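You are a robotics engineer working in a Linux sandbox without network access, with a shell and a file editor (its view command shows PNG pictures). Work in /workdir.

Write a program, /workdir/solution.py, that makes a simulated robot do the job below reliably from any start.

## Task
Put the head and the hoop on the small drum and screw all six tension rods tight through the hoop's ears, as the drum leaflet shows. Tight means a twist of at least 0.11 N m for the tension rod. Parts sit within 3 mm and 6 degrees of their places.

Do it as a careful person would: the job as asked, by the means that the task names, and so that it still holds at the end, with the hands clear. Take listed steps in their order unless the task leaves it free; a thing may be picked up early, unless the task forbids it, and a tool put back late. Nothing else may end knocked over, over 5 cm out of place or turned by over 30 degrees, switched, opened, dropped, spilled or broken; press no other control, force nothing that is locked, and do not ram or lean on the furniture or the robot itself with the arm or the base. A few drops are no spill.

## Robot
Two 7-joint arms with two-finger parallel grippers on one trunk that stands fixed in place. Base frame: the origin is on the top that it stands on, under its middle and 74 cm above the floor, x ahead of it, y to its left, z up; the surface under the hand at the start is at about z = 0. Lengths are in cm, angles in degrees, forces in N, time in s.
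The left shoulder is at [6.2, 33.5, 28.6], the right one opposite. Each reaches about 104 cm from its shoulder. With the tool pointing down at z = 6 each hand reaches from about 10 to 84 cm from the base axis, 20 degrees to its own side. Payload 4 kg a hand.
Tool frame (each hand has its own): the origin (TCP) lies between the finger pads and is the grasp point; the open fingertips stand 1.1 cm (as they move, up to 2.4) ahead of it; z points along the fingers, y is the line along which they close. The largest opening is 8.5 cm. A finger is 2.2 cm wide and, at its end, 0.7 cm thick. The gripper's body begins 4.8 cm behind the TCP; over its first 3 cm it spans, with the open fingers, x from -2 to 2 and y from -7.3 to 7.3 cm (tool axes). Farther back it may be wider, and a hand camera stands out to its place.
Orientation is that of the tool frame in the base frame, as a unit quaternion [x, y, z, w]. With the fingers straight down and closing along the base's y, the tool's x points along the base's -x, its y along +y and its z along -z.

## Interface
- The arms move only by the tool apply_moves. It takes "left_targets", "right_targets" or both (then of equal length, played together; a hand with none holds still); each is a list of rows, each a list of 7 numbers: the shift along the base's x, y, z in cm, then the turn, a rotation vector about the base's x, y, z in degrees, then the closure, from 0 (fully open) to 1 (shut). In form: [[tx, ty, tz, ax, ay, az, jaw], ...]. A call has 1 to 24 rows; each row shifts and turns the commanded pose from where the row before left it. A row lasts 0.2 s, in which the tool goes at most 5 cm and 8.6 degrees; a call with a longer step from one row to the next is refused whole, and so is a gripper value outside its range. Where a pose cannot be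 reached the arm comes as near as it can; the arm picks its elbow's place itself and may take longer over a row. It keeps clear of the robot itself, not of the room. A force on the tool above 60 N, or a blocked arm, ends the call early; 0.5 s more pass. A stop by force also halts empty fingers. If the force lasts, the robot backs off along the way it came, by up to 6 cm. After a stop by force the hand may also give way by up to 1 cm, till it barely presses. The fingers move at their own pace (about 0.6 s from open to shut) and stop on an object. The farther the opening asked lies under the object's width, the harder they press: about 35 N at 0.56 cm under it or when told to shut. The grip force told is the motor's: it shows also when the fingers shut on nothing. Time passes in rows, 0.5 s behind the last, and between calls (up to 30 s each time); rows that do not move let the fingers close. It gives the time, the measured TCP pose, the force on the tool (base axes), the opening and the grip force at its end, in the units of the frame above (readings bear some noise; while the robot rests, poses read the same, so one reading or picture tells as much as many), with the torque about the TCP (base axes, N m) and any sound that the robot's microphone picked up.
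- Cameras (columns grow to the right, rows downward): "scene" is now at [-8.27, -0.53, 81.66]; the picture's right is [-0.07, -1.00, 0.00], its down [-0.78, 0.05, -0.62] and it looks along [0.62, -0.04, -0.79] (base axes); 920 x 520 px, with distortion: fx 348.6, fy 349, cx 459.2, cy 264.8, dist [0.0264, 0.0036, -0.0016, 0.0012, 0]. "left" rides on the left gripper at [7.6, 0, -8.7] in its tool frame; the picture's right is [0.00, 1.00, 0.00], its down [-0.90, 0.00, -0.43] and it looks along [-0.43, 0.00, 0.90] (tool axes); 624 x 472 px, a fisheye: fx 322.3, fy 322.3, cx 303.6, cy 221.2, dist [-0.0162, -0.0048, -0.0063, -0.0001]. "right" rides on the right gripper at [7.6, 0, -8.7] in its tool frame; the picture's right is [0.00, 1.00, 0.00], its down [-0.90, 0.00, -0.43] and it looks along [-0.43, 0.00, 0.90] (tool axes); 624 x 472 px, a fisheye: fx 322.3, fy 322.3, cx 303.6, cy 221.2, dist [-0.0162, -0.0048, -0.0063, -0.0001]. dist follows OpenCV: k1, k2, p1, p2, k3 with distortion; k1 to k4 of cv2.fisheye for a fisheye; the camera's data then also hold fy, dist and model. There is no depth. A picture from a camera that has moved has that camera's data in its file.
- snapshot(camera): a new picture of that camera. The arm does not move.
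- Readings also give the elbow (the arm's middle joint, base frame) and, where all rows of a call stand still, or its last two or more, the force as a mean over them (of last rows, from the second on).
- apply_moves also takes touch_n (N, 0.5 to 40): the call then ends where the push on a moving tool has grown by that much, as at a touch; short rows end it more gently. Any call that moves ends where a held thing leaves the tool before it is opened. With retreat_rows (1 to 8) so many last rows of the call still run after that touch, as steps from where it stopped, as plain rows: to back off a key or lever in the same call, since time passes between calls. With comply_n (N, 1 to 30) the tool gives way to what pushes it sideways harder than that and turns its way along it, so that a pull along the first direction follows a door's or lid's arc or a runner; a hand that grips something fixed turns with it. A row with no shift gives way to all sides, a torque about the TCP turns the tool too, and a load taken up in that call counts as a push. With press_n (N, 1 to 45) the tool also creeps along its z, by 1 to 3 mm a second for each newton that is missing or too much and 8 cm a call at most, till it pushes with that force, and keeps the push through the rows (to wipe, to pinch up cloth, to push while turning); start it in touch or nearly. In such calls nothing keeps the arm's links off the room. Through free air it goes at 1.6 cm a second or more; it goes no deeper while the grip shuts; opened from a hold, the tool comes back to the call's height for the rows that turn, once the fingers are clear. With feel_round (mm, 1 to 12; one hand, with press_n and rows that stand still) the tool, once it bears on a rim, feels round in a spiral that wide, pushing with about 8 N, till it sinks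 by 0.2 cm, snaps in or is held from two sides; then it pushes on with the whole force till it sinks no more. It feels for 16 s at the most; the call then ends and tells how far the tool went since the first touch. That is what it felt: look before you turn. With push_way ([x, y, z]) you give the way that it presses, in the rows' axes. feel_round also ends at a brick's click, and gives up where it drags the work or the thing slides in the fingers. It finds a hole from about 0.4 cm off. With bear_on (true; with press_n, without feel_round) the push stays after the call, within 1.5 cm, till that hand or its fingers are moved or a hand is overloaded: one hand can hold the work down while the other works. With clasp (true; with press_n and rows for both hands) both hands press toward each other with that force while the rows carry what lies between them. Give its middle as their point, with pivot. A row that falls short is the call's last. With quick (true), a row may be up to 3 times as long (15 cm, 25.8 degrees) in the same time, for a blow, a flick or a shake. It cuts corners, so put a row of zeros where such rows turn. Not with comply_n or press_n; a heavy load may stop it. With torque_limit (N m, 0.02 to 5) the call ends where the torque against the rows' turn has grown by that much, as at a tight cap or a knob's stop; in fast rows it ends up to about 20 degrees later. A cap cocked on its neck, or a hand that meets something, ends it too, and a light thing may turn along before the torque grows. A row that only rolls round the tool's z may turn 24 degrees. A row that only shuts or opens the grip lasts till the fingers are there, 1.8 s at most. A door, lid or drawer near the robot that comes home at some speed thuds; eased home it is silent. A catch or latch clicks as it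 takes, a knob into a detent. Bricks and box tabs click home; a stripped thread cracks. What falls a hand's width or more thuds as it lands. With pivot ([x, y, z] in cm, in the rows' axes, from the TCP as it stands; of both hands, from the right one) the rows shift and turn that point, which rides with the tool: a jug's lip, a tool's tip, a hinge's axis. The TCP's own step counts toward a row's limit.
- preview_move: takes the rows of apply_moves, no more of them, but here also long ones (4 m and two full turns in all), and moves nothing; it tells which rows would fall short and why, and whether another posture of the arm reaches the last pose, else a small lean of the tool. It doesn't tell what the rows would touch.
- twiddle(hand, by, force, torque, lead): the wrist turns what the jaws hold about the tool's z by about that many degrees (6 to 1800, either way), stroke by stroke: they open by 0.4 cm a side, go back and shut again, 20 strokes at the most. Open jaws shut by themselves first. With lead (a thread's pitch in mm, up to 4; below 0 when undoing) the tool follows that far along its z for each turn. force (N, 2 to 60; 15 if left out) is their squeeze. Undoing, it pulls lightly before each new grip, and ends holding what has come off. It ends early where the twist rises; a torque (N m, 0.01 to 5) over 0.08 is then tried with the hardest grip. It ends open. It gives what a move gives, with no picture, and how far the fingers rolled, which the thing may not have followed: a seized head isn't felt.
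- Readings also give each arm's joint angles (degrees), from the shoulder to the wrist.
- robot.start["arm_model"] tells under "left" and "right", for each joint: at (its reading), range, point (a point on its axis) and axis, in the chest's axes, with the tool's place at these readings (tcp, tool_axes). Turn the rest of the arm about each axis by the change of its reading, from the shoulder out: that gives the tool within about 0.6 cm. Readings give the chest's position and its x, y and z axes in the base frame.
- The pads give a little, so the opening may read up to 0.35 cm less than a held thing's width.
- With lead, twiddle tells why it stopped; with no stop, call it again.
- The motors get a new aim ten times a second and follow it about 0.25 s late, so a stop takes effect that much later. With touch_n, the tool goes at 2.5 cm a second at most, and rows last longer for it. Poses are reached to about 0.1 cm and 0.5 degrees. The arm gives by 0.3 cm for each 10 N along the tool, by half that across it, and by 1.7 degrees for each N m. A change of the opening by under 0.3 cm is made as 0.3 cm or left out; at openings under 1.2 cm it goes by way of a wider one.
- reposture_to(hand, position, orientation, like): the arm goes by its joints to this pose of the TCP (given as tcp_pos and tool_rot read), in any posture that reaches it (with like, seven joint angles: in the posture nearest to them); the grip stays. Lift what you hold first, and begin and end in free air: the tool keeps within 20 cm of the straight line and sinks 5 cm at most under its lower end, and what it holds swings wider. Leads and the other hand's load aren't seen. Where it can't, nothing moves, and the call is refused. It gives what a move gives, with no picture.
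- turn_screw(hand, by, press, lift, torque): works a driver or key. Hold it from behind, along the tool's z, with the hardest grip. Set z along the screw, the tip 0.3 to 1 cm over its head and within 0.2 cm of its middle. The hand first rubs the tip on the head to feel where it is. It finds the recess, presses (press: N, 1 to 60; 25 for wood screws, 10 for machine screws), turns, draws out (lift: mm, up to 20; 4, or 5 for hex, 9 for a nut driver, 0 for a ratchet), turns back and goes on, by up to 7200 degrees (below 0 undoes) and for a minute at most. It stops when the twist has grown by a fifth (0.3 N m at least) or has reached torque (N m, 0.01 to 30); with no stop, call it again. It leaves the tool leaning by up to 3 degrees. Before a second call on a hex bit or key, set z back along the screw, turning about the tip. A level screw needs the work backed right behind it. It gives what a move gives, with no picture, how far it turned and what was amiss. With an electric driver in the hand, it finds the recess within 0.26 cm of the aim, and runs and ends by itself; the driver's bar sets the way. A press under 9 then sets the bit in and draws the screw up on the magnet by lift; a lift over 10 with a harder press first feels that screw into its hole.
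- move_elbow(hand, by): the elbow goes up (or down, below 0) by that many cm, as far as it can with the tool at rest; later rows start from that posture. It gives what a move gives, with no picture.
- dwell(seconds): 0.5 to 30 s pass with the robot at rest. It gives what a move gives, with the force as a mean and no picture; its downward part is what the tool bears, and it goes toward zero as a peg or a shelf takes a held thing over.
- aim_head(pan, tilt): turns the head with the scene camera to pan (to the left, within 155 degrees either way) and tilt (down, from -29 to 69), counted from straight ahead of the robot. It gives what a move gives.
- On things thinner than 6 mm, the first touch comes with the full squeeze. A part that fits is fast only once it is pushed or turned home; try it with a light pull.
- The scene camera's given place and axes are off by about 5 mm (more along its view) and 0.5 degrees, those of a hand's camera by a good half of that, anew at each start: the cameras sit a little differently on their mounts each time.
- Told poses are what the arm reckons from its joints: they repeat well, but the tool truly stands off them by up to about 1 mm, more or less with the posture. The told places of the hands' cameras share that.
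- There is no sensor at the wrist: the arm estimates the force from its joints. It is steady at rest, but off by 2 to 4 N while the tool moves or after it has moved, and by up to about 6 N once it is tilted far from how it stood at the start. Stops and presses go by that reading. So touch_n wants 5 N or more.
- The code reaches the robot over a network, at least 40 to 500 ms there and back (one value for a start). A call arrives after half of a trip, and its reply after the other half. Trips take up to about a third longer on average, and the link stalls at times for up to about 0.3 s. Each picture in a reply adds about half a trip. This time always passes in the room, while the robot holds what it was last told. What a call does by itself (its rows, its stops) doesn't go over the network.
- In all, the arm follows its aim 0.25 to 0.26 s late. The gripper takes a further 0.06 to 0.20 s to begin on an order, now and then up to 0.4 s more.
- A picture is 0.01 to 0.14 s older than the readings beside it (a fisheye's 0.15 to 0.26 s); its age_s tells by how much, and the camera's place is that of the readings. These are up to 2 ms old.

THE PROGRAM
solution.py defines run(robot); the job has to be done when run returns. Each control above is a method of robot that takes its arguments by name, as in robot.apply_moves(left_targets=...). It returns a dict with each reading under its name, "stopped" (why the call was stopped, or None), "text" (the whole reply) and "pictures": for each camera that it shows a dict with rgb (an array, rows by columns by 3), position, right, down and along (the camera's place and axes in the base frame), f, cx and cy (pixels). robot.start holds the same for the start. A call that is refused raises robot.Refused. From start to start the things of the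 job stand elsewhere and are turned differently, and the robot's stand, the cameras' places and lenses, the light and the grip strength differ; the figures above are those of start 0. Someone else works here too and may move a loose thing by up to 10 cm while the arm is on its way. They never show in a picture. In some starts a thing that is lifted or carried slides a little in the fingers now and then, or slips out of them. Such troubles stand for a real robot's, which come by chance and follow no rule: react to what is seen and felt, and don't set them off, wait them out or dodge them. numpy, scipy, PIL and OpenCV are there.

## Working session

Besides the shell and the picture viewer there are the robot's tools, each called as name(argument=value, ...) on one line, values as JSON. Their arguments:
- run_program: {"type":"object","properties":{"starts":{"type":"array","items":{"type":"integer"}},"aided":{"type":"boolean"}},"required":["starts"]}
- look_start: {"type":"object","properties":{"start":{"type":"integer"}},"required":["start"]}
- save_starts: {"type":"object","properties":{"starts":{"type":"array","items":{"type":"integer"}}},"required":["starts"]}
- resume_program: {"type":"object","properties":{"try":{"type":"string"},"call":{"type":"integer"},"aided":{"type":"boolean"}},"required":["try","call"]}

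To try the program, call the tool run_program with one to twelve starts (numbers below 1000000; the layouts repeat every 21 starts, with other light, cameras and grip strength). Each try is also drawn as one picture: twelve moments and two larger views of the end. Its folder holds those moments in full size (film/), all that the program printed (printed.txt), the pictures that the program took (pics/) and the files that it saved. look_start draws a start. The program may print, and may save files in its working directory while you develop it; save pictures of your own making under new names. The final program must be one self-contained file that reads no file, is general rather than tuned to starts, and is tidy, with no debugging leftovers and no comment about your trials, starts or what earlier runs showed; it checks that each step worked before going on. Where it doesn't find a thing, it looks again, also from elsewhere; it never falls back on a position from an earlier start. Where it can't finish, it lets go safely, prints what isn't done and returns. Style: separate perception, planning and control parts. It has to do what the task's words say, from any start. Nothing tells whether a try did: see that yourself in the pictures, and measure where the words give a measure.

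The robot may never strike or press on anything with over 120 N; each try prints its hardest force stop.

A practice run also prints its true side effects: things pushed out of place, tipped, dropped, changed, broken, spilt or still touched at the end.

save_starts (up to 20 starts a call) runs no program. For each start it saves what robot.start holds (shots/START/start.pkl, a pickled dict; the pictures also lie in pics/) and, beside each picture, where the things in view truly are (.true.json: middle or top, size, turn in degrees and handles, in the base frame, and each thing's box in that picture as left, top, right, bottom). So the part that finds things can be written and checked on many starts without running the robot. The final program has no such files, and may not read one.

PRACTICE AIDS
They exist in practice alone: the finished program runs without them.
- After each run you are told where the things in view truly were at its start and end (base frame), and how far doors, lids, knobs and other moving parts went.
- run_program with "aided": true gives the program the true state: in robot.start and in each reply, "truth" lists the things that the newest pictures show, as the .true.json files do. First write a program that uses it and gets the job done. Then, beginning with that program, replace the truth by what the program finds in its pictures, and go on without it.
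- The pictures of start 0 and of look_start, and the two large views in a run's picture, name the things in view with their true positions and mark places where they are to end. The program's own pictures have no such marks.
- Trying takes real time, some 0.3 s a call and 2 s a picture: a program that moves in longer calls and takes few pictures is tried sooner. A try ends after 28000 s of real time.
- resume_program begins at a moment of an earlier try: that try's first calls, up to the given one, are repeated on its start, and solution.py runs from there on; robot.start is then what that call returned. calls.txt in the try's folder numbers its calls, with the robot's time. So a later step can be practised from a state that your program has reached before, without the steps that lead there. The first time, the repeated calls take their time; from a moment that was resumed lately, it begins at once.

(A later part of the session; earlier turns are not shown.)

```bash
cd /workdir && ls && wc -l src/*.py dev/*.py && cat src/p0_head.py src/p1_see.py
```

```text
dev
pics
runs
shots
solution.py
src
start0
    72 src/p0_head.py
   332 src/p1_see.py
   170 src/p2_find.py
   155 src/p3_plan.py
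   644 src/p4_control.py
   116 dev/aided1.py
    58 dev/base.py
    43 dev/cam.py
     8 dev/crop.py
   100 dev/ctl.py
    41 dev/lab.py
    66 dev/mock.py
    10 dev/mont.py
    18 dev/t1.py
     4 dev/t2.py
    13 dev/tw.py
    14 dev/tw2.py
    80 dev/wrap.py
  1944 total
"""Assembles a small drum: head, hoop and six tension rods screwed tight.

Lengths are in cm and angles in degrees, in the robot's base frame. The file has
three parts: perception (edge models of the parts, fitted to the pictures of the
hand cameras), planning (where the hands go) and control (the moves and the job).
"""
import copy
from dataclasses import dataclass, replace

import cv2
import numpy as np
from scipy.optimize import least_squares
from scipy.spatial.transform import Rotation

SIDES = ("left", "right")
SIGN = {"left": 1.0, "right": -1.0}
UP = np.array([0.0, 0.0, 1.0])
OPEN = 8.5

# A hand's camera in its tool frame: the place, and the picture's right, down and along.
CAMERA_PLACE = np.array([7.6, 0.0, -8.7])
CAMERA_AXES = np.array([[0.0, 1.0, 0.0], [-0.9026, 0.0, -0.4305], [-0.4305, 0.0, 0.9026]])
MOUNT_SCATTER = np.array([0.25, 0.25, 0.4, 0.4, 0.4, 0.4])

# Sizes of the parts and the heights at which they rest.
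FELT_Z = 1.0
RIM_Z = 9.5                 # top of the shell
LUG_RADIUS = 9.3            # circle of the lugs and of the hoop's ears
LUG_TOP_Z = 7.2
LUG_MOUTH_Z = 6.9           # where a rod's tip meets the thread
HEAD_RADIUS = 8.26
HEAD_HEIGHT = 1.4
HEAD_STAND_Z = 5.2          # top of the head on its stand
HEAD_SEATED_Z = 9.7
HOOP_WALL_RADIUS = 8.0
HOOP_HEIGHT = 2.1
HOOP_SEATED_Z = 11.1
EAR_Z = 9.3                 # top of an ear of the seated hoop
ROD_LENGTH = 6.5
RACK_TOP_Z = 4.4
ROD_RACKED_Z = 1.4          # tip of a rod that stands in its rack
ROD_SEATED_Z = 6.3
THREAD_TURN = 6 * 360.0     # from the lug's mouth to the seat
TIGHT_TWIST = 0.11          # N m
STUCK_TWIST = 1.0           # no rod is turned on beyond this


def unit(angle):
    """The level unit vector at this angle from the x axis."""
    return np.array([np.cos(np.radians(angle)), np.sin(np.radians(angle)), 0.0])


def bearing(vector):
    return float(np.degrees(np.arctan2(vector[1], vector[0])))


def wrap(angle, period=360.0):
    return (angle + period / 2) % period - period / 2


def at_height(point, z):
    return np.array([point[0], point[1], z], float)


def gap(a, b):
    """The level distance between two points."""
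    return float(np.hypot(a[0] - b[0], a[1] - b[1]))


def fingertip(opening):
    """How far the fingertips stand ahead of the TCP at this opening."""
    return 2.4 - 0.018 * opening ** 2


# ---------------------------------------------------------------- perception: pictures

def grain_of(rgb, clear):
    """Edge direction at each pixel as a doubled-angle vector, of length near 1 at clear edges."""
    tone = np.sqrt(rgb + 12.0)
    gx = cv2.Sobel(tone, cv2.CV_32F, 1, 0, scale=0.125)
    gy = cv2.Sobel(tone, cv2.CV_32F, 0, 1, scale=0.125)
    xx, yy, xy = (gx * gx).sum(-1), (gy * gy).sum(-1), (gx * gy).sum(-1)
    scale = (xx + yy + 0.35 ** 2) ** -0.85 * clear
    return np.dstack([(xx - yy) * scale, 2 * xy * scale])


def sample(image, pixels):
    flat = np.asarray(pixels, np.float32).reshape(-1, pixels.shape[-2], 2)
    return cv2.remap(image, flat, None, cv2.INTER_LINEAR).reshape(pixels.shape[:-1] + image.shape[2:])


class View:
    """A picture of a hand's fisheye camera, with the pose of that hand.

    mount is the camera's mounting error (shift and turn in its own axes); calibration
    sets it in place. The fingers, at this opening, are masked out.
    """

    def __init__(self, picture, side, tcp, mount, opening):
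        self.side, self.tcp, self.mount = side, np.array(tcp, float), mount
        self.rgb = cv2.GaussianBlur(np.asarray(picture["rgb"], np.float32), (0, 0), 0.6)
        self.told_axes = np.array([picture["right"], picture["down"], picture["along"]], float)
        self.tool = Rotation.from_matrix(self.told_axes.T @ CAMERA_AXES)
        self.told_place = self.tcp + self.tool.apply(CAMERA_PLACE)
        self.focal = np.array([picture["f"], picture.get("fy", picture["f"])], float)
        self.middle = np.array([picture["cx"], picture["cy"]], float)
        self.bend = [*np.array(picture["dist"], float)[3::-1], 1.0]
        self.clear = self._clear_pixels(opening)
        self.grain = grain_of(self.rgb, self.clear)

    @property
    def place(self):
        return self.told_place + self.mount[:3] @ self.told_axes

    def with_fingers(self):
        twin = copy.copy(self)
        twin.clear = self._clear_pixels(None)
        twin.grain = grain_of(self.rgb, twin.clear)
        return twin

    def _axes(self, mount):
        return Rotation.from_rotvec(mount[3:], degrees=True).as_matrix() @ self.told_axes

    def project(self, points, mount=None):
        mount = self.mount if mount is None else mount
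        local = (points - self.told_place - mount[:3] @ self.told_axes) @ self._axes(mount).T
        radius = np.hypot(local[..., 0], local[..., 1]) + 1e-9
        theta = np.minimum(np.arctan2(radius, local[..., 2]), 1.4)
        bent = theta * np.polyval(self.bend, theta * theta)
        return self.middle + self.focal * local[..., :2] * (bent / radius)[..., None]

    def on_level(self, pixel, z):
        """Where the ray through this pixel meets the level z."""
        flat = (np.asarray(pixel, float) - self.middle) / self.focal
        theta = bent = np.linalg.norm(flat) + 1e-9
        for _ in range(6):
            theta = bent / np.polyval(self.bend, min(theta, 1.4) ** 2)
        ray = np.append(np.sin(theta) * flat / bent, np.cos(theta)) @ self._axes(self.mount)
        return self.place + ray * (z - self.place[2]) / min(ray[2], -0.05)

    def _clear_pixels(self, opening):
        """1 where neither the gripper nor the edge of the lens is in the way."""
        clear = np.zeros(self.rgb.shape[:2], np.float32)
        cv2.circle(clear, tuple(int(c) for c in self.middle), int(self.focal[0]), 1.0, -1)
        clear[:3] = clear[-3:] = clear[:, :3] = clear[:, -3:] = 0
        if opening is not None:
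            half, tip = opening / 2, fingertip(opening) + 0.05
            finger = np.array([[0.95, half - 0.05, tip], [0.95, half + 0.95, tip], [1.3, half + 1.6, tip - 1.2],
                               [1.6, half + 2.4, tip - 4.2], [2.1, 7.6, -4.0], [2.1, 7.6, -8.0], [2.1, 0, -8.0],
                               [2.1, 0, -4.0], [-1.1, half - 0.15, tip - 3.7], [-1.1, half - 0.05, tip]])
            for mirror in (1, -1):
                outline = self.project(self.tcp + self.tool.apply(finger * [1, mirror, 1]))
                cv2.fillPoly(clear, [np.round(outline).astype(np.int32)], 0.0)
        return clear

    def trace(self, points, tangents):
        """Pixels of edge points given in the base frame, and the edges' normals in the picture."""
        pixels = self.project(points)
        along = self.project(points + 0.02 * tangents) - pixels
        along /= np.linalg.norm(along, axis=-1, keepdims=True) + 1e-12
        return pixels, along[..., ::-1] * [1, -1]

    def agreement(self, points, tangents):
        """For each edge point, how well the picture shows an edge of the right direction there."""
        pixels, normals = self.trace(points, tangents)
        grain, nx, ny = sample(self.grain, pixels), normals[..., 0], normals[..., 1]
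        return grain[..., 0] * (nx * nx - ny * ny) + grain[..., 1] * 2 * nx * ny

    def edge_offsets(self, pixels, normals, reach):
        """Distance along each normal to the likeliest edge in the picture, and that edge's contrast."""
        steps = np.arange(-reach * 2.5 - 1, reach * 2.5 + 1.01, 0.5)
        line = pixels[:, None] + steps[None, :, None] * normals[:, None]
        along = normals[:, None, ::-1] * [1, -1]
        profile = sum(sample(self.rgb, line + k * along) for k in (-0.8, 0, 0.8)) / 3
        slope = np.linalg.norm(profile[:, 2:] - profile[:, :-2], axis=-1)
        before, here, after = slope[:, :-2], slope[:, 1:-1], slope[:, 2:]
        places = steps[2:-2]
        merit = np.sqrt(here) * np.exp(-0.5 * (places / reach) ** 2) * (here >= before) * (here >= after)
        best = (np.arange(len(pixels)), merit.argmax(1))
        bend = np.minimum(before[best] + after[best] - 2 * here[best], -1e-6)
        offsets = places[best[1]] + 0.25 * np.clip((before[best] - after[best]) / bend, -1, 1)
        return offsets, here[best] * (merit[best] > 0)


# ---------------------------------------------------------------- perception: models of the parts

class Shape:
    """A part's edges in its own frame, and the upright tubes with which it hides other edges."""

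    def __init__(self, radius=0.0, proof=()):
        self.radius = radius    # of the circle at the part's top
        self.proof = proof      # groups of edges, each of which must be found where it is in view
        self.points, self.tangents, self.tags = np.zeros((0, 3)), np.zeros((0, 3)), np.zeros(0, object)
        self.tubes, self.lumps = [], []

    def _add(self, tag, points, tangents):
        self.points = np.vstack([self.points, points])
        self.tangents = np.vstack([self.tangents, tangents])
        self.tags = np.append(self.tags, [tag] * len(points))

    def circle(self, tag, radius, z, centre=(0, 0, 0), arc=(0, 360)):
        angles = np.arange(*arc, min(20.0, 22.5 / radius))
        spokes = np.array([unit(angle) for angle in angles])
        self._add(tag, centre + radius * spokes + z * UP, np.cross(UP, spokes))

    def line(self, tag, start, end):
        span = np.subtract(end, start)
        shares = np.linspace(0.1, 0.9, int(max(8, 6 * np.linalg.norm(span))))
        self._add(tag, start + shares[:, None] * span, [span] * len(shares))

    def tube(self, inner, outer, bottom, top, centre=(0, 0, 0)):
        self.tubes.append((centre[0], centre[1], inner, outer, bottom, top))

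    def lump(self, tag, corners):
        """A convex piece whose outline is an edge; it hides the lumps that are added after it."""
        self.lumps.append((tag, np.array(corners, float)))

    def hides(self, points, eye):
        hidden = np.zeros(len(points), bool)
        ray = eye - points
        rise = np.where(np.abs(ray[:, 2]) < 1e-6, 1e-6, ray[:, 2])
        for x, y, inner, outer, bottom, top in self.tubes:
            ends = np.clip((np.array([[bottom + 0.02], [top - 0.02]]) - points[:, 2]) / rise, 0, 1)
            a, b = points[:, :2] - (x, y) + ends[..., None] * ray[:, :2]
            span = b - a
            share = np.clip(-(a * span).sum(1) / ((span * span).sum(1) + 1e-9), 0, 1)
            nearest = np.linalg.norm(a + share[:, None] * span, axis=1)
            farthest = np.maximum(np.linalg.norm(a, axis=1), np.linalg.norm(b, axis=1))
            hidden |= (ends[0] != ends[1]) & (nearest < outer - 0.005) & (farthest > inner + 0.005)
        return hidden


def cylinder(radius, bottom, top, centre=(0, 0, 0)):
    return [centre + radius * unit(angle) + z * UP for angle in range(0, 360, 15) for z in (bottom, top)]


def finger_shape():
    """The pads of the fully open fingers, in the tool frame."""
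    shape = Shape(proof=[("pad",)])
    corners = np.array([[0.855, 5.10, 1.08], [0.855, 4.58, 1.08], [0.835, 4.27, 1.08], [-1.035, 4.26, 1.08],
                        [1.115, 4.895, -2.62], [1.115, 4.385, -2.62], [-0.985, 4.2, -1.52]])
    for mirror in (1, -1):
        for start, end in ((0, 1), (2, 3), (0, 4), (1, 5), (3, 6)):
            shape.line("pad", corners[start] * [1, mirror, 1], corners[end] * [1, mirror, 1])
    return shape


def shell_shape():
    """Origin at the middle of the rim; lugs at 0, 60, ... degrees."""
    shape, lug_top = Shape(7.25, [("rim",), ("lug", "bore")]), LUG_TOP_Z - RIM_Z
    shape.circle("rim", 7.53, 0)
    shape.circle("rim", 6.98, -0.4)
    shape.tube(6.98, 7.53, FELT_Z - RIM_Z, -0.4)
    for angle in range(0, 360, 60):
        centre = LUG_RADIUS * unit(angle)
        shape.circle("lug", 0.6, lug_top, centre)
        shape.circle("bore", 0.23, lug_top, centre)
        shape.lump("tube", cylinder(0.6, lug_top - 3.2, lug_top, centre))
    return shape


def head_shape():
    """Origin at the middle of the spot."""
    shape = Shape(2.38, [("spot",), ("ring",)])
    shape.circle("spot", 2.38, 0)
    shape.circle("ring", HEAD_RADIUS, -0.7)
    shape.tube(0, 7.7, -0.7, 0)
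    shape.tube(0, HEAD_RADIUS, -HEAD_HEIGHT, -0.7)
    return shape


def hoop_shape():
    """Origin at the middle of the top; ears at 0, 60, ... degrees."""
    shape, ear_top = Shape(8.05, [("top", "flange"), ("ear", "eye")]), EAR_Z - HOOP_SEATED_Z
    shape.circle("top", 8.34, -0.05)
    shape.circle("top", 7.81, 0)
    shape.tube(7.81, 8.34, -0.25, -0.05)
    shape.tube(7.81, 8.1, ear_top, -0.25)
    shape.tube(7.81, 8.72, -HOOP_HEIGHT, ear_top - 0.05)
    for angle in range(0, 360, 60):
        centre = LUG_RADIUS * unit(angle)
        shape.circle("ear", 0.92, ear_top, centre, (angle - 100, angle + 101))
        shape.circle("eye", 0.33, ear_top, centre)
        shape.tube(0.33, 0.92, -HOOP_HEIGHT, ear_top, centre)
        shape.circle("flange", 8.72, ear_top - 0.05, arc=(angle + 8, angle + 53))
    return shape


def rod_shape():
    """Origin at the tip; the wing lies along x."""
    shape = Shape(proof=[("wing", "facet", "end", "collar", "shank")])
    for sign in (1, -1):
        shape.line("facet", (-1.155, sign * 0.175, ROD_LENGTH), (1.155, sign * 0.175, ROD_LENGTH))
        for x, z in ((1.155, ROD_LENGTH), (1.27, ROD_LENGTH - 0.05)):
            shape.line("end", (sign * x, -0.2, z), (sign * x, 0.2, z))
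    ball = [0.3 * (np.cos(np.radians(rise)) * unit(angle) + np.sin(np.radians(rise)) * UP)
            for angle in range(0, 360, 45) for rise in (-90, -45, 0, 45, 90)]
    core = [(x, y, z) for x in (-1.07, 1.07) for y in (-0.08, 0.08) for z in (5.4, 6.2)]
    shape.lump("wing", [np.add(corner, spoke) for corner in core for spoke in ball])
    shape.lump("collar", cylinder(0.6, 3.0, 3.2))
    shape.lump("shank", cylinder(0.25, 0.0, 3.0))
    return shape


def slab_shape():
    """A wide block that hides whatever is below its origin."""
    shape = Shape()
    shape.tube(0, 500, -20, 0)
    return shape


FINGERS, SHELL, HEAD, HOOP, ROD, SLAB = (
    finger_shape(), shell_shape(), head_shape(), hoop_shape(), rod_shape(), slab_shape())


class Part:
    """A shape at a pose: x, y, z, then a turn about z and leans about x and y, after its rest attitude."""

    def __init__(self, shape, place, yaw=0.0, rest=np.eye(3)):
        self.shape, self.rest = shape, rest
        self.pose = np.array([*place, yaw, 0.0, 0.0], float)
        self.match = {}         # tag: (edge points in view, edge points found) in the last fit

    @property
    def place(self):
        return self.pose[:3].copy()

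    @property
    def yaw(self):
        return float(self.pose[3])

    @property
    def lean(self):
        return float(np.degrees(np.arccos(np.clip(self.axes()[2, 2], -1, 1))))

    def at(self, z):
        """The part lying level at this height."""
        return Part(self.shape, at_height(self.place, z), self.yaw, self.rest)

    def carried(self, pivot, turn, goal):
        """The part after it has been turned about a point, and that point has been taken to the goal."""
        yaw, *leans = (turn * Rotation.from_euler("zxy", self.pose[3:], degrees=True)).as_euler("zxy", degrees=True)
        moved = Part(self.shape, goal + turn.apply(self.place - pivot), self.yaw + wrap(yaw - self.yaw), self.rest)
        moved.pose[4:] = leans
        return moved

    def axes(self, pose=None):
        pose = self.pose if pose is None else pose
        return Rotation.from_euler("zxy", pose[..., 3:], degrees=True).as_matrix() @ self.rest

    def to_base(self, points, pose=None):
        pose = self.pose if pose is None else pose
        return points @ self.axes(pose).T + pose[:3]

    def to_own(self, points):
        return (points - self.pose[:3]) @ self.axes()

    def in_view(self, *tags):
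        return sum(self.match.get(tag, (0, 0))[0] for tag in tags or self.match)

    def found(self, *tags):
        """The share of the edge points in view, of these tags or of all, that the last fit found."""
        return sum(self.match.get(tag, (0, 0))[1] for tag in tags or self.match) / max(self.in_view(*tags), 1)

    def is_seen(self, share=0.45):
        groups = [tags for tags in self.shape.proof if self.in_view(*tags) >= 15]
        return bool(groups) and all(self.found(*tags) >= share for tags in groups)

    def outlines(self, view):
        """Each lump's outline as a ring of its corners, in the part's frame and in the picture."""
        for tag, corners in self.shape.lumps:
            pixels = view.project(self.to_base(corners)).astype(np.float32)
            ring = cv2.convexHull(pixels, returnPoints=False)[:, 0]
            yield tag, corners[ring], pixels[ring]

    def edges(self, view, scene=()):
        """The edge points that this view shows, in the part's frame, with their tangents and tags."""
        points, tangents, tags = [self.shape.points], [self.shape.tangents], [self.shape.tags]
        rods = np.zeros(view.clear.shape, np.float32)
        for other in scene:
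            for _, _, pixels in other.outlines(view) if other.shape is ROD else ():
                cv2.fillConvexPoly(rods, np.round(pixels).astype(np.int32), 1.0)
        rods = cv2.dilate(rods, np.ones((3, 3)))
        cover = rods.copy()
        for tag, corners, pixels in self.outlines(view):
            closed = np.vstack([corners, corners[:1]])
            walk = np.append(0, np.cumsum(np.linalg.norm(np.roll(pixels, -1, 0) - pixels, axis=1) + 1e-3))
            marks = np.arange(0, walk[-1], 2.0 if self.shape is ROD else 3.0)
            here, there = (np.stack([np.interp((marks + d) % walk[-1], walk, c) for c in closed.T], 1) for d in (0, 0.7))
            free = sample(cover, view.project(self.to_base(here))) < 0.01
            points.append(here[free])
            tangents.append((there - here)[free])
            tags.append(np.full(free.sum(), tag, object))
            cv2.fillConvexPoly(cover, np.round(pixels).astype(np.int32), 1.0)
        points, tangents, tags = np.vstack(points), np.vstack(tangents), np.concatenate(tags)
        in_base = self.to_base(points)
        shown = sample(view.clear - rods, view.project(in_base)) > 0.99
        for other in (self, *scene):
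            shown &= ~other.shape.hides(other.to_own(in_base), other.to_own(view.place))
        tangents = tangents / (np.linalg.norm(tangents, axis=1, keepdims=True) + 1e-9)
        return points[shown], tangents[shown], tags[shown]


RACK_TOP = Part(SLAB, (RACK_TOP_Z - 0.1) * UP)
```

```bash
cd /workdir && cat src/p2_find.py src/p3_plan.py
```

```text
# ---------------------------------------------------------------- perception: fitting and finding

def grid(half_widths, steps):
    """Pose changes on a grid."""
    lines = [np.arange(-round(half / step), round(half / step) + 1) * step for half, step in zip(half_widths, steps)]
    return np.stack([m.ravel() for m in np.meshgrid(*lines)], 1)


def search(view, part, changes, scene):
    """Moves the part by the one of these pose changes that suits the picture best."""
    points, tangents, _ = part.edges(view, scene)
    if len(points):
        chosen, scores = slice(None, None, 1 + len(points) // 160), []
        for poses in np.array_split(part.pose + changes, 1 + len(changes) // 2000):
            turned = part.axes(poses).transpose(0, 2, 1)
            scores += [view.agreement(points[chosen] @ turned + poses[:, None, :3], tangents[chosen] @ turned).sum(1)]
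        part.pose = part.pose + changes[np.concatenate(scores).argmax()]


def refine(view, part, first, spread, scene):
    """Draws the part's edges onto the picture's, while the spread ties its pose to the first guess."""
    nudges = np.diag([0.01, 0.01, 0.01, 0.05, 0.05, 0.05])
    part.match = {}
    for reaches in ((2.5, 2.0, 1.5), (1.2, 1.0, 1.0)):
        points, tangents, tags = part.edges(view, scene)
        if not len(points):
            return
        for reach in reaches:
            pixels, normals = view.trace(part.to_base(points), tangents @ part.axes().T)
            offsets, contrast = view.edge_offsets(pixels, normals, reach)
            slopes = np.zeros((len(points), 6))
            for k in np.flatnonzero(spread):
                moved = view.project(part.to_base(points, part.pose + nudges[k]))
                slopes[:, k] = ((moved - pixels) * normals).sum(1) / nudges[k, k] * spread[k]
            weights = np.clip(contrast / 25, 0, 1) / (1 + (offsets / (0.6 * reach)) ** 2) ** 2
            drift = (part.pose - first) / np.maximum(spread, 1e-9)
            normal = np.eye(6) + slopes.T @ (slopes * weights[:, None])
            part.pose = part.pose + np.linalg.solve(normal, slopes.T @ (offsets * weights) - drift) * spread
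    hit = (np.abs(offsets) < 0.9) & (contrast > 8)
    part.match = {tag: (int((tags == tag).sum()), int(hit[tags == tag].sum())) for tag in set(tags)}


def follow(view, guess, shift, rise=0.0, turn=0.0, lean=0.0, scene=()):
    """The part as this view shows it, within about so much of the guess."""
    part, spread = copy.copy(guess), np.array([shift, shift, rise, turn, lean, lean], float)
    sight = part.place - view.place
    pitch = 1.5 * np.linalg.norm(sight) / view.focal[0]
    steps = np.array([pitch, pitch, 0.25 if shift > rise / 4 else pitch, 5.0 if part.shape is ROD else 0.8, 1.5, 1.5])
    close = np.minimum(spread, steps) * [1, 1, 1, 0, 0, 0]
    for chosen in ([1, 1, 1, rise == 0, 0, 0], [0, 0, 0, 1, 0, 0], [0, 0, 0, 0, 1, 1]):
        if (spread * chosen).any():
            changes = grid(np.where(chosen, spread, close), steps)
            if shift > rise / 4:
                changes[:, :2] += changes[:, 2:3] * sight[:2] / sight[2]
            search(view, part, changes, scene)
    refine(view, part, guess.pose, spread, scene)
    return part


def ring_places(view, radius, z, count=4):
    """The likeliest middles of a circle of this radius on the level z."""
    ticks = np.linspace(-48, 48, 481)
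    points = np.dstack([*np.meshgrid(ticks, ticks), np.zeros((481, 481))]) + at_height(view.place, z)
    pixels = view.project(points)
    grain = grain_of(sample(view.rgb, pixels), cv2.erode(sample(view.clear, pixels), np.ones((3, 3))))
    x, y = np.meshgrid(*[ticks[np.abs(ticks) < radius + 1]] * 2)
    band, angle = np.exp(-0.5 * ((np.hypot(x, y) - radius) / 0.25) ** 2), 2 * np.arctan2(y, x)
    votes = sum(cv2.filter2D(grain[..., k], -1, band * wave(angle)) for k, wave in enumerate((np.cos, np.sin)))
    peaks = np.nonzero(votes == cv2.dilate(votes, np.ones((15, 15))))
    return points[peaks][np.argsort(-votes[peaks])[:count]]


def find_ring(view, shape, heights):
    """Looks all over the picture for a shell, head or hoop whose top is near one of these heights."""
    for lean in (0.0, 9.0):
        for z in heights:
            for place in ring_places(view, shape.radius, z):
                part = follow(view, Part(shape, place), 0.6, 1.2, 30 * (shape is not HEAD), lean)
                part = follow(view, part, 0.3, 0.5, 2 * (shape is not HEAD), lean)
                whole = len(shape.points) * (0.6 if shape is HEAD else 0.4)
                if part.is_seen(0.62) and part.in_view() > whole and all(part.in_view(*t) >= 15 for t in shape.proof):
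                    return part
    return None


def brass_spots(view):
    """The pixel at the middle of each small patch of brass."""
    red, green, blue = view.rgb.transpose(2, 0, 1)
    brass = np.clip((green - blue) / (red + 30), 0, None)
    brass = cv2.morphologyEx(brass, cv2.MORPH_TOPHAT, np.ones((25, 25))) * view.clear
    patches = cv2.morphologyEx((brass > 0.17).astype(np.uint8), cv2.MORPH_CLOSE, np.ones((3, 3)))
    _, _, sizes, middles = cv2.connectedComponentsWithStats(patches)
    return [middle for middle, size in zip(middles[1:], sizes[1:]) if size[4] >= 25 and max(size[2:4]) < 90]


def upright_rod(view, place, shift, scene=()):
    """The upright rod near this place of its tip, however its wing is turned."""
    return max((follow(view, Part(ROD, place, yaw), shift, turn=22, scene=scene) for yaw in (-45, 0, 45, 90)),
               key=Part.found)


def find_racked_rods(view, drum):
    rods = []
    for spot in brass_spots(view):
        place = at_height(view.on_level(spot, ROD_RACKED_Z + 5.4), ROD_RACKED_Z)
        if gap(place, view.place) < 20 and gap(place, drum.place) > 16:
            rod = upright_rod(view, place, 0.6, [RACK_TOP])
            if rod.is_seen(0.55) and all(gap(rod.place, other.place) > 2 for other in rods):
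                rods.append(rod)
    return rods


def held_rod(view, grip):
    """A rod that hangs straight in the fingers, with its tip at this point of the tool frame."""
    return Part(ROD, view.tcp + view.tool.apply(grip), rest=view.tool.as_matrix() @ np.diag([-1, 1, -1]))


def find_held_rod(view, grip):
    """The rod in the fingers. It may have slid along them, or even have shifted and swung."""
    straight = follow(view, held_rod(view, grip), 0.05, 0.9)
    if straight.is_seen(0.55):
        return straight
    askew = follow(view, held_rod(view, grip), 0.6, 1.2, lean=8)
    return askew if askew.found() > straight.found() + 0.12 else straight


def find_held_hoop(view, guess):
    """The hoop in the fingers. It may have slid along them and drooped about the point of the pinch."""
    pinch = view.tcp + view.tool.apply([0, 0, 1.3])
    hinge = unit(bearing(guess.place - pinch) + 90)
    poses = [guess.carried(pinch, Rotation.from_rotvec(droop * hinge, degrees=True), pinch - slide * UP).pose
             for droop in np.arange(-6, 26.1, 0.75) for slide in np.arange(-0.3, 1.3, 0.1)]
    drooped = copy.copy(guess)
    search(view, drooped, np.array(poses) - guess.pose, ())
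    return max((follow(view, start, 0.4, 0.4, 2.5, 3.0) for start in (guess, drooped)), key=Part.found)


def find_fingers(view):
    return follow(view.with_fingers(), Part(FINGERS, view.tcp, rest=view.tool.as_matrix()), 0.8, 1.25, 1.0, 0.5)


def calibrate(shells, fingers):
    """Finds the cameras' mounting errors. Gives the shell's true pose and the worst misfit in pixels.

    Both arguments list pairs of a view and the thing as it was fitted in that view alone.
    """
    mounts = {view.side: view.mount for view, _ in shells}
    marks, pads = SHELL.points[np.isin(SHELL.tags, ("rim", "bore"))][::9], FINGERS.points[::3]
    far = [(view, view.project(fit.to_base(marks))) for view, fit in shells]
    near = [(view, view.tcp + view.tool.apply(pads), view.project(fit.to_base(pads))) for view, fit in fingers]

    def shell_of(numbers):
        return Part(SHELL, at_height(numbers, RIM_Z), numbers[2])

    def misfits(numbers):
        trial = dict(zip(mounts, numbers[3:].reshape(-1, 6)))
        in_base = shell_of(numbers).to_base(marks)
        return ([view.project(in_base, trial[view.side]) - seen for view, seen in far]
                + [view.project(points, trial[view.side]) - seen for view, points, seen in near])

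    def cost(numbers):
        return np.append(np.vstack(misfits(numbers)) / 2.5, numbers[3:].reshape(-1, 6) / MOUNT_SCATTER)

    numbers = least_squares(cost, [*shells[0][1].pose[[0, 1, 3]], *np.zeros(6 * len(mounts))]).x
    worst = max(np.linalg.norm(errors, axis=1).mean() for errors in misfits(numbers))
    for mount, found in zip(mounts.values(), numbers[3:].reshape(-1, 6)):
        mount[:] = found
    return shell_of(numbers), worst


# ---------------------------------------------------------------- planning

DOWN = Rotation.from_quat([0, 1, 0, 0])
SHOULDER = (6.2, 33.5)
CLEAR_Z = 21.6              # a hand at this height carries a rod over all that is on the tray
ROD_OPENING = 3.8
ROD_GRIP = 7.1              # from the TCP down to the tip of a held rod
HOOP_GRIP = 1.65            # from the hoop's top down to the fingertips
STROKE_END = {"left": 70.0, "right": -290.0}


@dataclass(frozen=True)
class Pose:
    """An aim for a hand. With no lean or roll the fingers point down; the camera is at yaw + 180.

    The yaw is not wrapped: it stays within 0 to 290 for the left wrist and -290 to 0 for the right.
    """
    place: np.ndarray
    yaw: float
    lean: float = 0.0
    roll: float = 0.0
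    opening: float = OPEN

    @property
    def angles(self):
        return np.array([self.yaw, self.lean, self.roll])

    @property
    def attitude(self):
        return Rotation.from_euler("ZYX", self.angles, degrees=True) * DOWN

    def at(self, z):
        return replace(self, place=at_height(self.place, z))

    def shifted(self, shift):
        return replace(self, place=self.place + shift)

    def opened(self, opening):
        return replace(self, opening=opening)

    def moved_to(self, place, attitude):
        yaw, lean, roll = (attitude * DOWN.inv()).as_euler("ZYX", degrees=True)
        return Pose(np.array(place, float), self.yaw + wrap(yaw - self.yaw), lean, roll, self.opening)

    def toward(self, goal, share):
        angles = self.angles + share * (goal.angles - self.angles)
        return Pose(self.place + share * (goal.place - self.place), *angles, goal.opening)


def path(aims, legs, step, turn):
    """Each hand's poses, row by row. A leg gives the next goal of one hand or of both."""
    poses = {side: [aims[side]] for leg in legs for side in leg}
    for leg in legs:
        ends = {side: (way[-1], leg.get(side, way[-1])) for side, way in poses.items()}
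        length = max(max(np.linalg.norm(b.place - a.place) / step, np.linalg.norm(b.angles - a.angles) / turn)
                     for a, b in ends.values())
        count = max(1, int(np.ceil(length - 1e-6)))
        for side, (start, goal) in ends.items():
            poses[side] += [start.toward(goal, k / count) for k in range(1, count + 1)]
    return {side: way[1:] for side, way in poses.items()}


def nearest_on(way, place):
    """The pose on this path that is nearest to a place."""
    poses = [start.toward(end, share) for start, end in zip(way, way[1:]) for share in np.linspace(0, 1, 21)]
    return min(poses, key=lambda pose: np.linalg.norm(pose.place - place))


def over_the_top(aims, goals):
    """Legs that go straight up, across above all that is on the tray, and straight down."""
    up = {side: aims[side].at(CLEAR_Z) for side in goals if aims[side].place[2] < CLEAR_Z - 1.5}
    across = {side: goal.at(max(goal.place[2], CLEAR_Z)) for side, goal in goals.items()}
    down = {side: goal for side, goal in goals.items() if goal.place[2] < CLEAR_Z}
    return [leg for leg in (up, across, down) if leg]


def posture_for(side, pose):
    """Joint angles of the elbow-up posture in which the wrist has room to turn."""
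    azimuth = -SIGN[side] * bearing(pose.place[:2] - [SHOULDER[0], SIGN[side] * SHOULDER[1]])
    return [azimuth, 28.0, 0.0, 78.0, 0.0, 75.0, 180.0 - azimuth - SIGN[side] * pose.yaw]


def survey_poses(side):
    """High places from which a hand's camera covers its half of the work top."""
    return [Pose(np.array([x, SIGN[side] * y, 33.0]), SIGN[side] * 180) for x, y in ((52, 20), (58, 34), (45, 16))]


def park_pose(side, drum):
    return Pose(at_height(drum.place, 29.0) + [3, SIGN[side] * 24, 0], SIGN[side] * 180)


def look_pose(target, yaw, height, ahead=11.0, opening=OPEN):
    """The camera stands this high over the target and sees it `ahead` degrees off the vertical."""
    camera = target + height * (UP - unit(yaw) * np.tan(np.radians(ahead)))
    return Pose(camera + CAMERA_PLACE[0] * unit(yaw) + CAMERA_PLACE[2] * UP, yaw, opening=opening)


def carrying(pose, now, goal):
    """The pose that takes a held part from where it is now to the goal."""
    turn = Rotation.from_matrix(goal.axes() @ now.axes().T)
    return pose.moved_to(goal.place + turn.apply(pose.place - now.place), turn * pose.attitude)


def cross_axis(part):
    """The direction of the lug or ear that lies nearest to the left."""
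    return 90.0 + wrap(part.yaw - 90.0, 60.0)


def cradle(top, axis, slack):
    """Both hands, leaning, with the sides of their fingers at the ring of a head that has its top here."""
    opening, poses = 5.0, {}
    reach = np.sqrt(HEAD_RADIUS ** 2 - (opening / 2) ** 2) + slack
    under = float(np.clip(top[2] - HEAD_HEIGHT - FELT_Z - 0.25, -0.25, 1.2))
    for side in SIDES:
        pose = Pose(np.zeros(3), axis - 90 + SIGN[side] * 90, lean=20.0, opening=opening)
        touch = top - HEAD_HEIGHT * UP + SIGN[side] * reach * unit(axis)
        poses[side] = pose.shifted(touch - pose.attitude.apply([1.1, 0, 2.05 - under]))
    return poses


def hoop_pinch(side, hoop, shell):
    """Fingers astride the hoop's wall, midway between two ears, with the camera toward the drum."""
    axis = cross_axis(hoop)
    outward = axis + (90 if hoop.place[0] > shell.place[0] - 5.5 else -90)
    wall = hoop.to_base(HOOP_WALL_RADIUS * unit(outward - hoop.yaw))
    return Pose(wall + (fingertip(0) - HOOP_GRIP) * UP, axis - 90 + SIGN[side] * 90, opening=3.0)


def rod_pinch(side, rod, opening=3.0):
    """Fingers on the flat faces of an upright rod's wing."""
    return Pose(rod.place + ROD_GRIP * UP, SIGN[side] * 180 + wrap(rod.yaw, 180.0), opening=opening)


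def rod_order(shell):
    """The lugs, as angles in the shell's frame, in crossing order; each with the hand on its side."""
    first = cross_axis(shell) - shell.yaw
    return [(SIDES[k % 2], first + turn) for k, turn in enumerate((0, 180, -60, 120, 60, 240))]


def on_lug_circle(part, angle, z):
    return at_height(part.to_base(LUG_RADIUS * unit(angle) - 2.0 * UP), z)


def insertion_yaw(side, shell):
    """The camera is outside of the drum, and the wings will end side by side as in the leaflet."""
    return float(np.clip(cross_axis(shell) - 90 + SIGN[side] * 270, -282, 282))


def lug_look_pose(side, shell, angle):
    """A hand with a rod stands so that its camera sees the lug's mouth beside the ear."""
    yaw = insertion_yaw(side, shell)
    aside = unit(yaw + 90) * (1 if unit(yaw + 90) @ unit(shell.yaw + angle) > -0.3 else -1)
    return Pose(on_lug_circle(shell, angle, CLEAR_Z) - 4.5 * unit(yaw) + 6 * aside, yaw, opening=0.0)
```

```bash
cd /workdir && sed -n 1,340p src/p4_control.py
```

```text
# ---------------------------------------------------------------- control: the arms

class Mishap(Exception):
    """A step has gone wrong and has to be tried anew."""


def expect(condition, trouble):
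    if not condition:
        raise Mishap(trouble)


class Hands:
    """Takes the hands from pose to pose and reads their senses."""

    def __init__(self, robot):
        self.robot, self.reading = robot, robot.start
        self.mounts = {side: np.zeros(6) for side in SIDES}
        self.aim, self.sent = {}, {}
        for side in SIDES:
            self._aim_where_it_is(side, Pose(np.zeros(3), 0.0))

    def place(self, side):
        return np.array(self.reading[side + "_tcp_pos"], float)

    def width(self, side):
        return self.reading[side + "_gripper_width"]

    def twist(self, side):
        return self.reading[side + "_ft_torque"][2]

    def _aim_where_it_is(self, side, near):
        self.sent[side] = self.place(side), Rotation.from_quat(self.reading[side + "_tool_rot"])
        self.aim[side] = near.moved_to(*self.sent[side])

    def _rows(self, side, poses, roll_only):
        """Rows for these poses and the pose that they add up to; each row makes up for the last one's rounding."""
        (place, attitude), rows = self.sent[side], []
        for pose in poses:
            shift = np.round(pose.place - place, 2)
            spin = np.round((pose.attitude * attitude.inv()).as_rotvec(degrees=True), 2)
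            if roll_only:
                shift[:] = spin[:2] = 0
            rows.append([*shift.tolist(), *spin.tolist(), 1 - pose.opening / OPEN])
            place, attitude = place + shift, Rotation.from_rotvec(spin, degrees=True) * attitude
        return rows, (place, attitude)

    def move(self, *legs, step=4.0, turn=8.0, **options):
        """Goes through the legs. Gives the reason why the move was stopped, or None."""
        poses = path(self.aim, legs, step, turn)
        for first in range(0, len(next(iter(poses.values()))), 24):
            batch = {side: way[first:first + 24] for side, way in poses.items()}
            plans = {side: self._rows(side, way, roll_only=turn > 8.6) for side, way in batch.items()}
            self.reading = self.robot.apply_moves(**{side + "_targets": plans[side][0] for side in plans}, **options)
            stopped = self.reading["stopped"]
            for side, way in batch.items():
                if not stopped:
                    self.aim[side], self.sent[side] = way[-1], plans[side][1]
                elif "on the row's line" in stopped:
                    self.aim[side] = nearest_on([self.aim[side], *way], self.place(side))
                    self.sent[side] = self.aim[side].place, self.aim[side].attitude
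                else:
                    self._aim_where_it_is(side, way[len(way) // 2])
            if stopped:
                return stopped
        return None

    def go(self, *legs, **pace):
        stopped = self.move(*legs, **pace)
        expect(not stopped, stopped)
        for side in legs[-1]:
            expect(np.linalg.norm(self.aim[side].place - self.place(side)) < 1.0, "a hand fell short of its aim")

    def travel(self, goals):
        self.go(*over_the_top(self.aim, goals))

    def feel(self, *legs, step=0.5, force=6.0):
        """Goes through the legs, but stops at a touch. Tells whether there was one."""
        stopped = self.move(*legs, step=step, touch_n=force)
        expect(not stopped or "as was asked" in stopped, stopped)
        return bool(stopped)

    def seek_hole(self, side):
        """Presses the held thing down lightly and feels round until it sinks."""
        self.reading = self.robot.apply_moves(**{side + "_targets": [[0, 0, 0, 0, 0, 0, 1]]}, press_n=8, feel_round=3)
        self._aim_where_it_is(side, self.aim[side])

    def set_opening(self, side, opening):
        self.go({side: self.aim[side].opened(opening)})

    def take_posture(self, side, pose):
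        self.reading = self.robot.reposture_to(hand=side, position=pose.place.tolist(),
                                               orientation=pose.attitude.as_quat().tolist(),
                                               like=posture_for(side, pose))
        self._aim_where_it_is(side, pose)

    def look(self, side):
        """A picture taken at rest."""
        self.reading = self.robot.dwell(seconds=0.5)
        picture = self.robot.snapshot(camera=side)["pictures"][side]
        return View(picture, side, self.place(side), self.mounts[side], self.width(side))


# ---------------------------------------------------------------- control: looking around

class Bench:
    """Where the parts of the drum were last seen, and the moves by which things are found."""

    def __init__(self, hands):
        self.hands = hands
        self.shell = self.head = self.hoop = None
        self.filled = set()     # the lugs that have a rod in them

    def with_grip(self, side, pose):
        """A hand that is shut stays shut."""
        return pose if self.hands.aim[side].opening else pose.opened(0.0)

    def park(self, *sides):
        self.hands.travel({side: self.with_grip(side, park_pose(side, self.shell)) for side in sides})

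    def overviews(self, first):
        """Pictures of the work top, from one place after the other."""
        sides = sorted(SIDES, key=lambda side: side != first)
        places = {side: ([park_pose(side, self.shell)] if self.shell else []) + survey_poses(side) for side in sides}
        for poses in zip(*places.values()):
            self.hands.travel({side: self.with_grip(side, pose) for side, pose in zip(sides, poses)})
            yield from map(self.hands.look, sides)

    def find(self, name, shape, heights, side):
        for view in self.overviews(side):
            part = find_ring(view, shape, heights)
            if part:
                return part
        raise Mishap(f"the {name} is nowhere to be seen")

    def drum(self):
        """The head and the rods on the drum, which hide parts of the hoop and the shell."""
        return [self.head] + [Part(ROD, on_lug_circle(self.hoop, angle, ROD_SEATED_Z), cross_axis(self.shell))
                              for angle in self.filled]

    def look_down(self, side):
        self.hands.travel({side: self.with_grip(side, look_pose(self.shell.place, SIGN[side] * 120, 22.0))})
        return self.hands.look(side)

    def note_drum(self, hoop):
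        """The head and the shell have moved along with the hoop."""
        turn = Rotation.from_euler("z", wrap(hoop.yaw - self.hoop.yaw, 60.0), degrees=True)
        pivot, goal = at_height(self.hoop.place, 0), at_height(hoop.place, 0)
        self.shell, self.head, self.hoop = (part.carried(pivot, turn, goal) for part in (self.shell, self.head, self.hoop))

    def find_drum(self, side):
        """Finds the drum with its hoop anew, and gives a view of it from above."""
        self.note_drum(self.find("drum", HOOP, [HOOP_SEATED_Z], side))
        view = self.look_down(side)
        hoop = follow(view, self.hoop, 0.8, 0.6, 3.0, 3.0, self.drum())
        expect(hoop.is_seen(), "the drum is not where it was seen")
        self.note_drum(hoop)
        expect(abs(hoop.place[2] - HOOP_SEATED_Z) < 0.4 and hoop.lean < 2.5, "the hoop has left its seat")
        return view

    def rod_in_lug(self, view, angle):
        """The rod that this view shows in that lug, if any."""
        tip = on_lug_circle(self.hoop, angle, (LUG_MOUTH_Z + ROD_SEATED_Z) / 2)
        if any(gap(view.on_level(spot, tip[2] + 5.6), tip) < 1.5 for spot in brass_spots(view)):
            return upright_rod(view, tip, 0.4, [self.hoop, self.head])
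        return None


# ---------------------------------------------------------------- control: the steps of the job

class Step:
    """A piece of the job that can be tried again after a mishap."""

    def __init__(self, bench):
        self.bench, self.hands = bench, bench.hands

    def rise(self):
        low = {side: aim.at(CLEAR_Z) for side, aim in self.hands.aim.items() if aim.place[2] < CLEAR_Z}
        if low:
            self.hands.go(low, step=2.0)

    def recover(self):
        """Brings the hands into a state from which the step can begin anew."""
        self.rise()

    def give_up(self):
        """Leaves nothing in the hands."""


class TakePosture(Step):
    name = "bringing the arms into their working posture"

    def run(self):
        waiting = list(SIDES)
        for side, k in [(side, k) for k in (0, 1, 0, 2) for side in SIDES]:
            if side in waiting:
                try:
                    self.hands.take_posture(side, survey_poses(side)[k])
                    waiting.remove(side)
                except self.hands.robot.Refused:
                    continue
        expect(not waiting, "an arm cannot get there")


class MeasureShell(Step):
    """Both cameras see the shell from three sides, which fixes its place and their own."""
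    name = "finding the shell"

    def run(self):
        hands, bench = self.hands, self.bench
        for mount in hands.mounts.values():
            mount[:] = 0
        bench.shell = bench.find("shell", SHELL, [RIM_Z], "left").at(RIM_Z)
        bench.park("right")
        shells, fingers = [], []
        for side in SIDES:
            for yaw, height in ((270, 20.0), (170, 28.0), (70, 22.0)):
                hands.travel({side: look_pose(bench.shell.place, SIGN[side] * yaw, height)})
                view = hands.look(side)
                shells.append((view, follow(view, bench.shell, 1.4, 1.2, 3.0, 0.5)))
                expect(shells[-1][1].is_seen(), "the shell is not where it was seen")
                fingers.append((view, find_fingers(view)))
            bench.park(side)
        bench.shell, misfit = calibrate(shells, [(view, fit) for view, fit in fingers if fit.is_seen(0.35)])
        expect(misfit < 3.0, "the pictures of the shell disagree")


class PutHeadOn(Step):
    """The head is too wide for one gripper, so both hands cradle it by its ring."""
    name = "putting the head on"
    LOOSE, NEAR, FIRM = 1.5, 0.3, -0.3
    CARRY_Z = 14.4

    def __init__(self, bench):
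        super().__init__(bench)
        self.axis = self.home = self.top = None

    def run(self):
        self.pick_up()
        self.set_on_shell()
        self.check()

    def cradle_at(self, top, slack):
        self.top = top
        return cradle(top, self.axis, slack)

    def measure(self, guess, trouble):
        """The head's top as both hands see it, and the left hand's view."""
        views = [self.hands.look(side) for side in SIDES]
        fits = [follow(view, Part(HEAD, guess), 1.0, 0.8, lean=4.0) for view in views]
        expect(all(fit.is_seen() for fit in fits) and gap(*(fit.place for fit in fits)) < 0.6, trouble)
        return np.mean([fit.place for fit in fits], axis=0), views[0]

    def pick_up(self):
        hands = self.hands
        top = self.bench.find("head", HEAD, [HEAD_STAND_Z, HEAD_SEATED_Z, FELT_Z + HEAD_HEIGHT], "right").place
        self.axis = cross_axis(self.bench.shell)
        hands.travel({side: pose.shifted(7 * UP) for side, pose in cradle(top, self.axis, self.LOOSE).items()})
        top, _ = self.measure(top, "the head is not where it was seen")
        expect(not hands.feel(self.cradle_at(top, self.LOOSE), force=10), "something is in the way beside the head")
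        self.home = top
        hands.go(self.cradle_at(top, self.NEAR), step=0.6)
        hands.go(self.cradle_at(top, self.FIRM), step=0.15)
        hands.go(self.cradle_at(top + UP, self.FIRM), step=0.3)
        hands.go(self.cradle_at(at_height(top, self.CARRY_Z), self.FIRM), step=1.0)
        self.measure(self.top, "the head has not come up with the hands")

    def set_on_shell(self):
        hands, bench = self.hands, self.bench
        beside = at_height(bench.shell.place - 8 * unit(self.axis), self.CARRY_Z)
        hands.go(self.cradle_at(beside, self.FIRM), step=1.2)
        top, view = self.measure(beside, "the head has left the hands")
        shell = follow(view, bench.shell, 1.0, turn=3.0, scene=[Part(HEAD, top)])
        expect(shell.is_seen(), "the shell is not where it was seen")
        if gap(shell.place, bench.shell.place) > 0.3:
            bench.shell = shell
        over = at_height(bench.shell.place, self.CARRY_Z)
        hands.go(self.cradle_at(over, self.FIRM), step=1.2)
        top, _ = self.measure(over, "the head has left the hands")
        seat = at_height(over, HEAD_SEATED_Z) + over - top
        hands.go(self.cradle_at(seat + 1.9 * UP, self.FIRM), step=0.8)
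        self.home = seat
        hands.go(self.cradle_at(seat, self.FIRM), step=0.2)
        self.release()

    def release(self):
        self.hands.go(self.cradle_at(self.top, self.LOOSE), step=0.4)
        self.home = None
        self.rise()

    def check(self):
        bench = self.bench
        bench.park("right")
        view = bench.look_down("left")
        head = follow(view, Part(HEAD, at_height(bench.shell.place, HEAD_SEATED_Z)), 1.0, 1.0, lean=5.0)
        expect(head.is_seen(), "the head is not on the shell")
        shell = follow(view, bench.shell, 0.5, turn=2.0, scene=[head.at(HEAD_SEATED_Z)])
        if shell.is_seen() and gap(shell.place, bench.shell.place) > 0.15:
            bench.shell = shell
        expect(abs(head.place[2] - HEAD_SEATED_Z) < 0.3 and head.lean < 2.0
               and gap(head.place, bench.shell.place) < 0.3, "the head does not sit well")
        bench.head = head.at(HEAD_SEATED_Z)

    def recover(self):
        if self.home is not None:
            self.hands.go(self.cradle_at(at_height(self.home, self.top[2]), self.FIRM), step=1.2)
            if self.hands.feel(self.cradle_at(self.home, self.FIRM), force=10):
                self.top = self.top + (self.hands.aim["left"].place[2] - self.cradle_at(self.top, 0)["left"].place[2]) * UP
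            self.release()
        self.rise()


class PutHoopOn(Step):
    """One hand pinches the hoop's wall."""
    name = "putting the hoop on"
    CARRY_Z = 16.6

    def __init__(self, bench):
        super().__init__(bench)
        self.side = "left"
        self.home = None        # where the hand can let go of the hoop
        self.held = None        # the hoop as it was last seen, and the hand's aim at that time

    def run(self):
        self.pick_up()
        self.set_on_head()
        self.check()

    def pick_up(self):
        hands, shell = self.hands, self.bench.shell
        hoop = self.bench.find("hoop", HOOP, [FELT_Z + HOOP_HEIGHT, HOOP_SEATED_Z], "left")
        side = self.side = "left" if hoop.place[1] > shell.place[1] - 5 else "right"
        hands.travel({side: look_pose(hoop.place, SIGN[side] * 90, 22.0)})
        hoop = follow(hands.look(side), hoop, 1.0, 0.6, 4.0, 2.0)
        expect(hoop.is_seen(), "the hoop is not where it was seen")
        hands.travel({side: hoop_pinch(side, hoop, shell).shifted(4 * UP)})
        hoop = follow(hands.look(side), hoop, 0.4, 0.2, 2.0, 1.0)
        expect(hoop.is_seen(0.4), "the hoop is not where it was seen")
        pinch = hoop_pinch(side, hoop, shell)
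```

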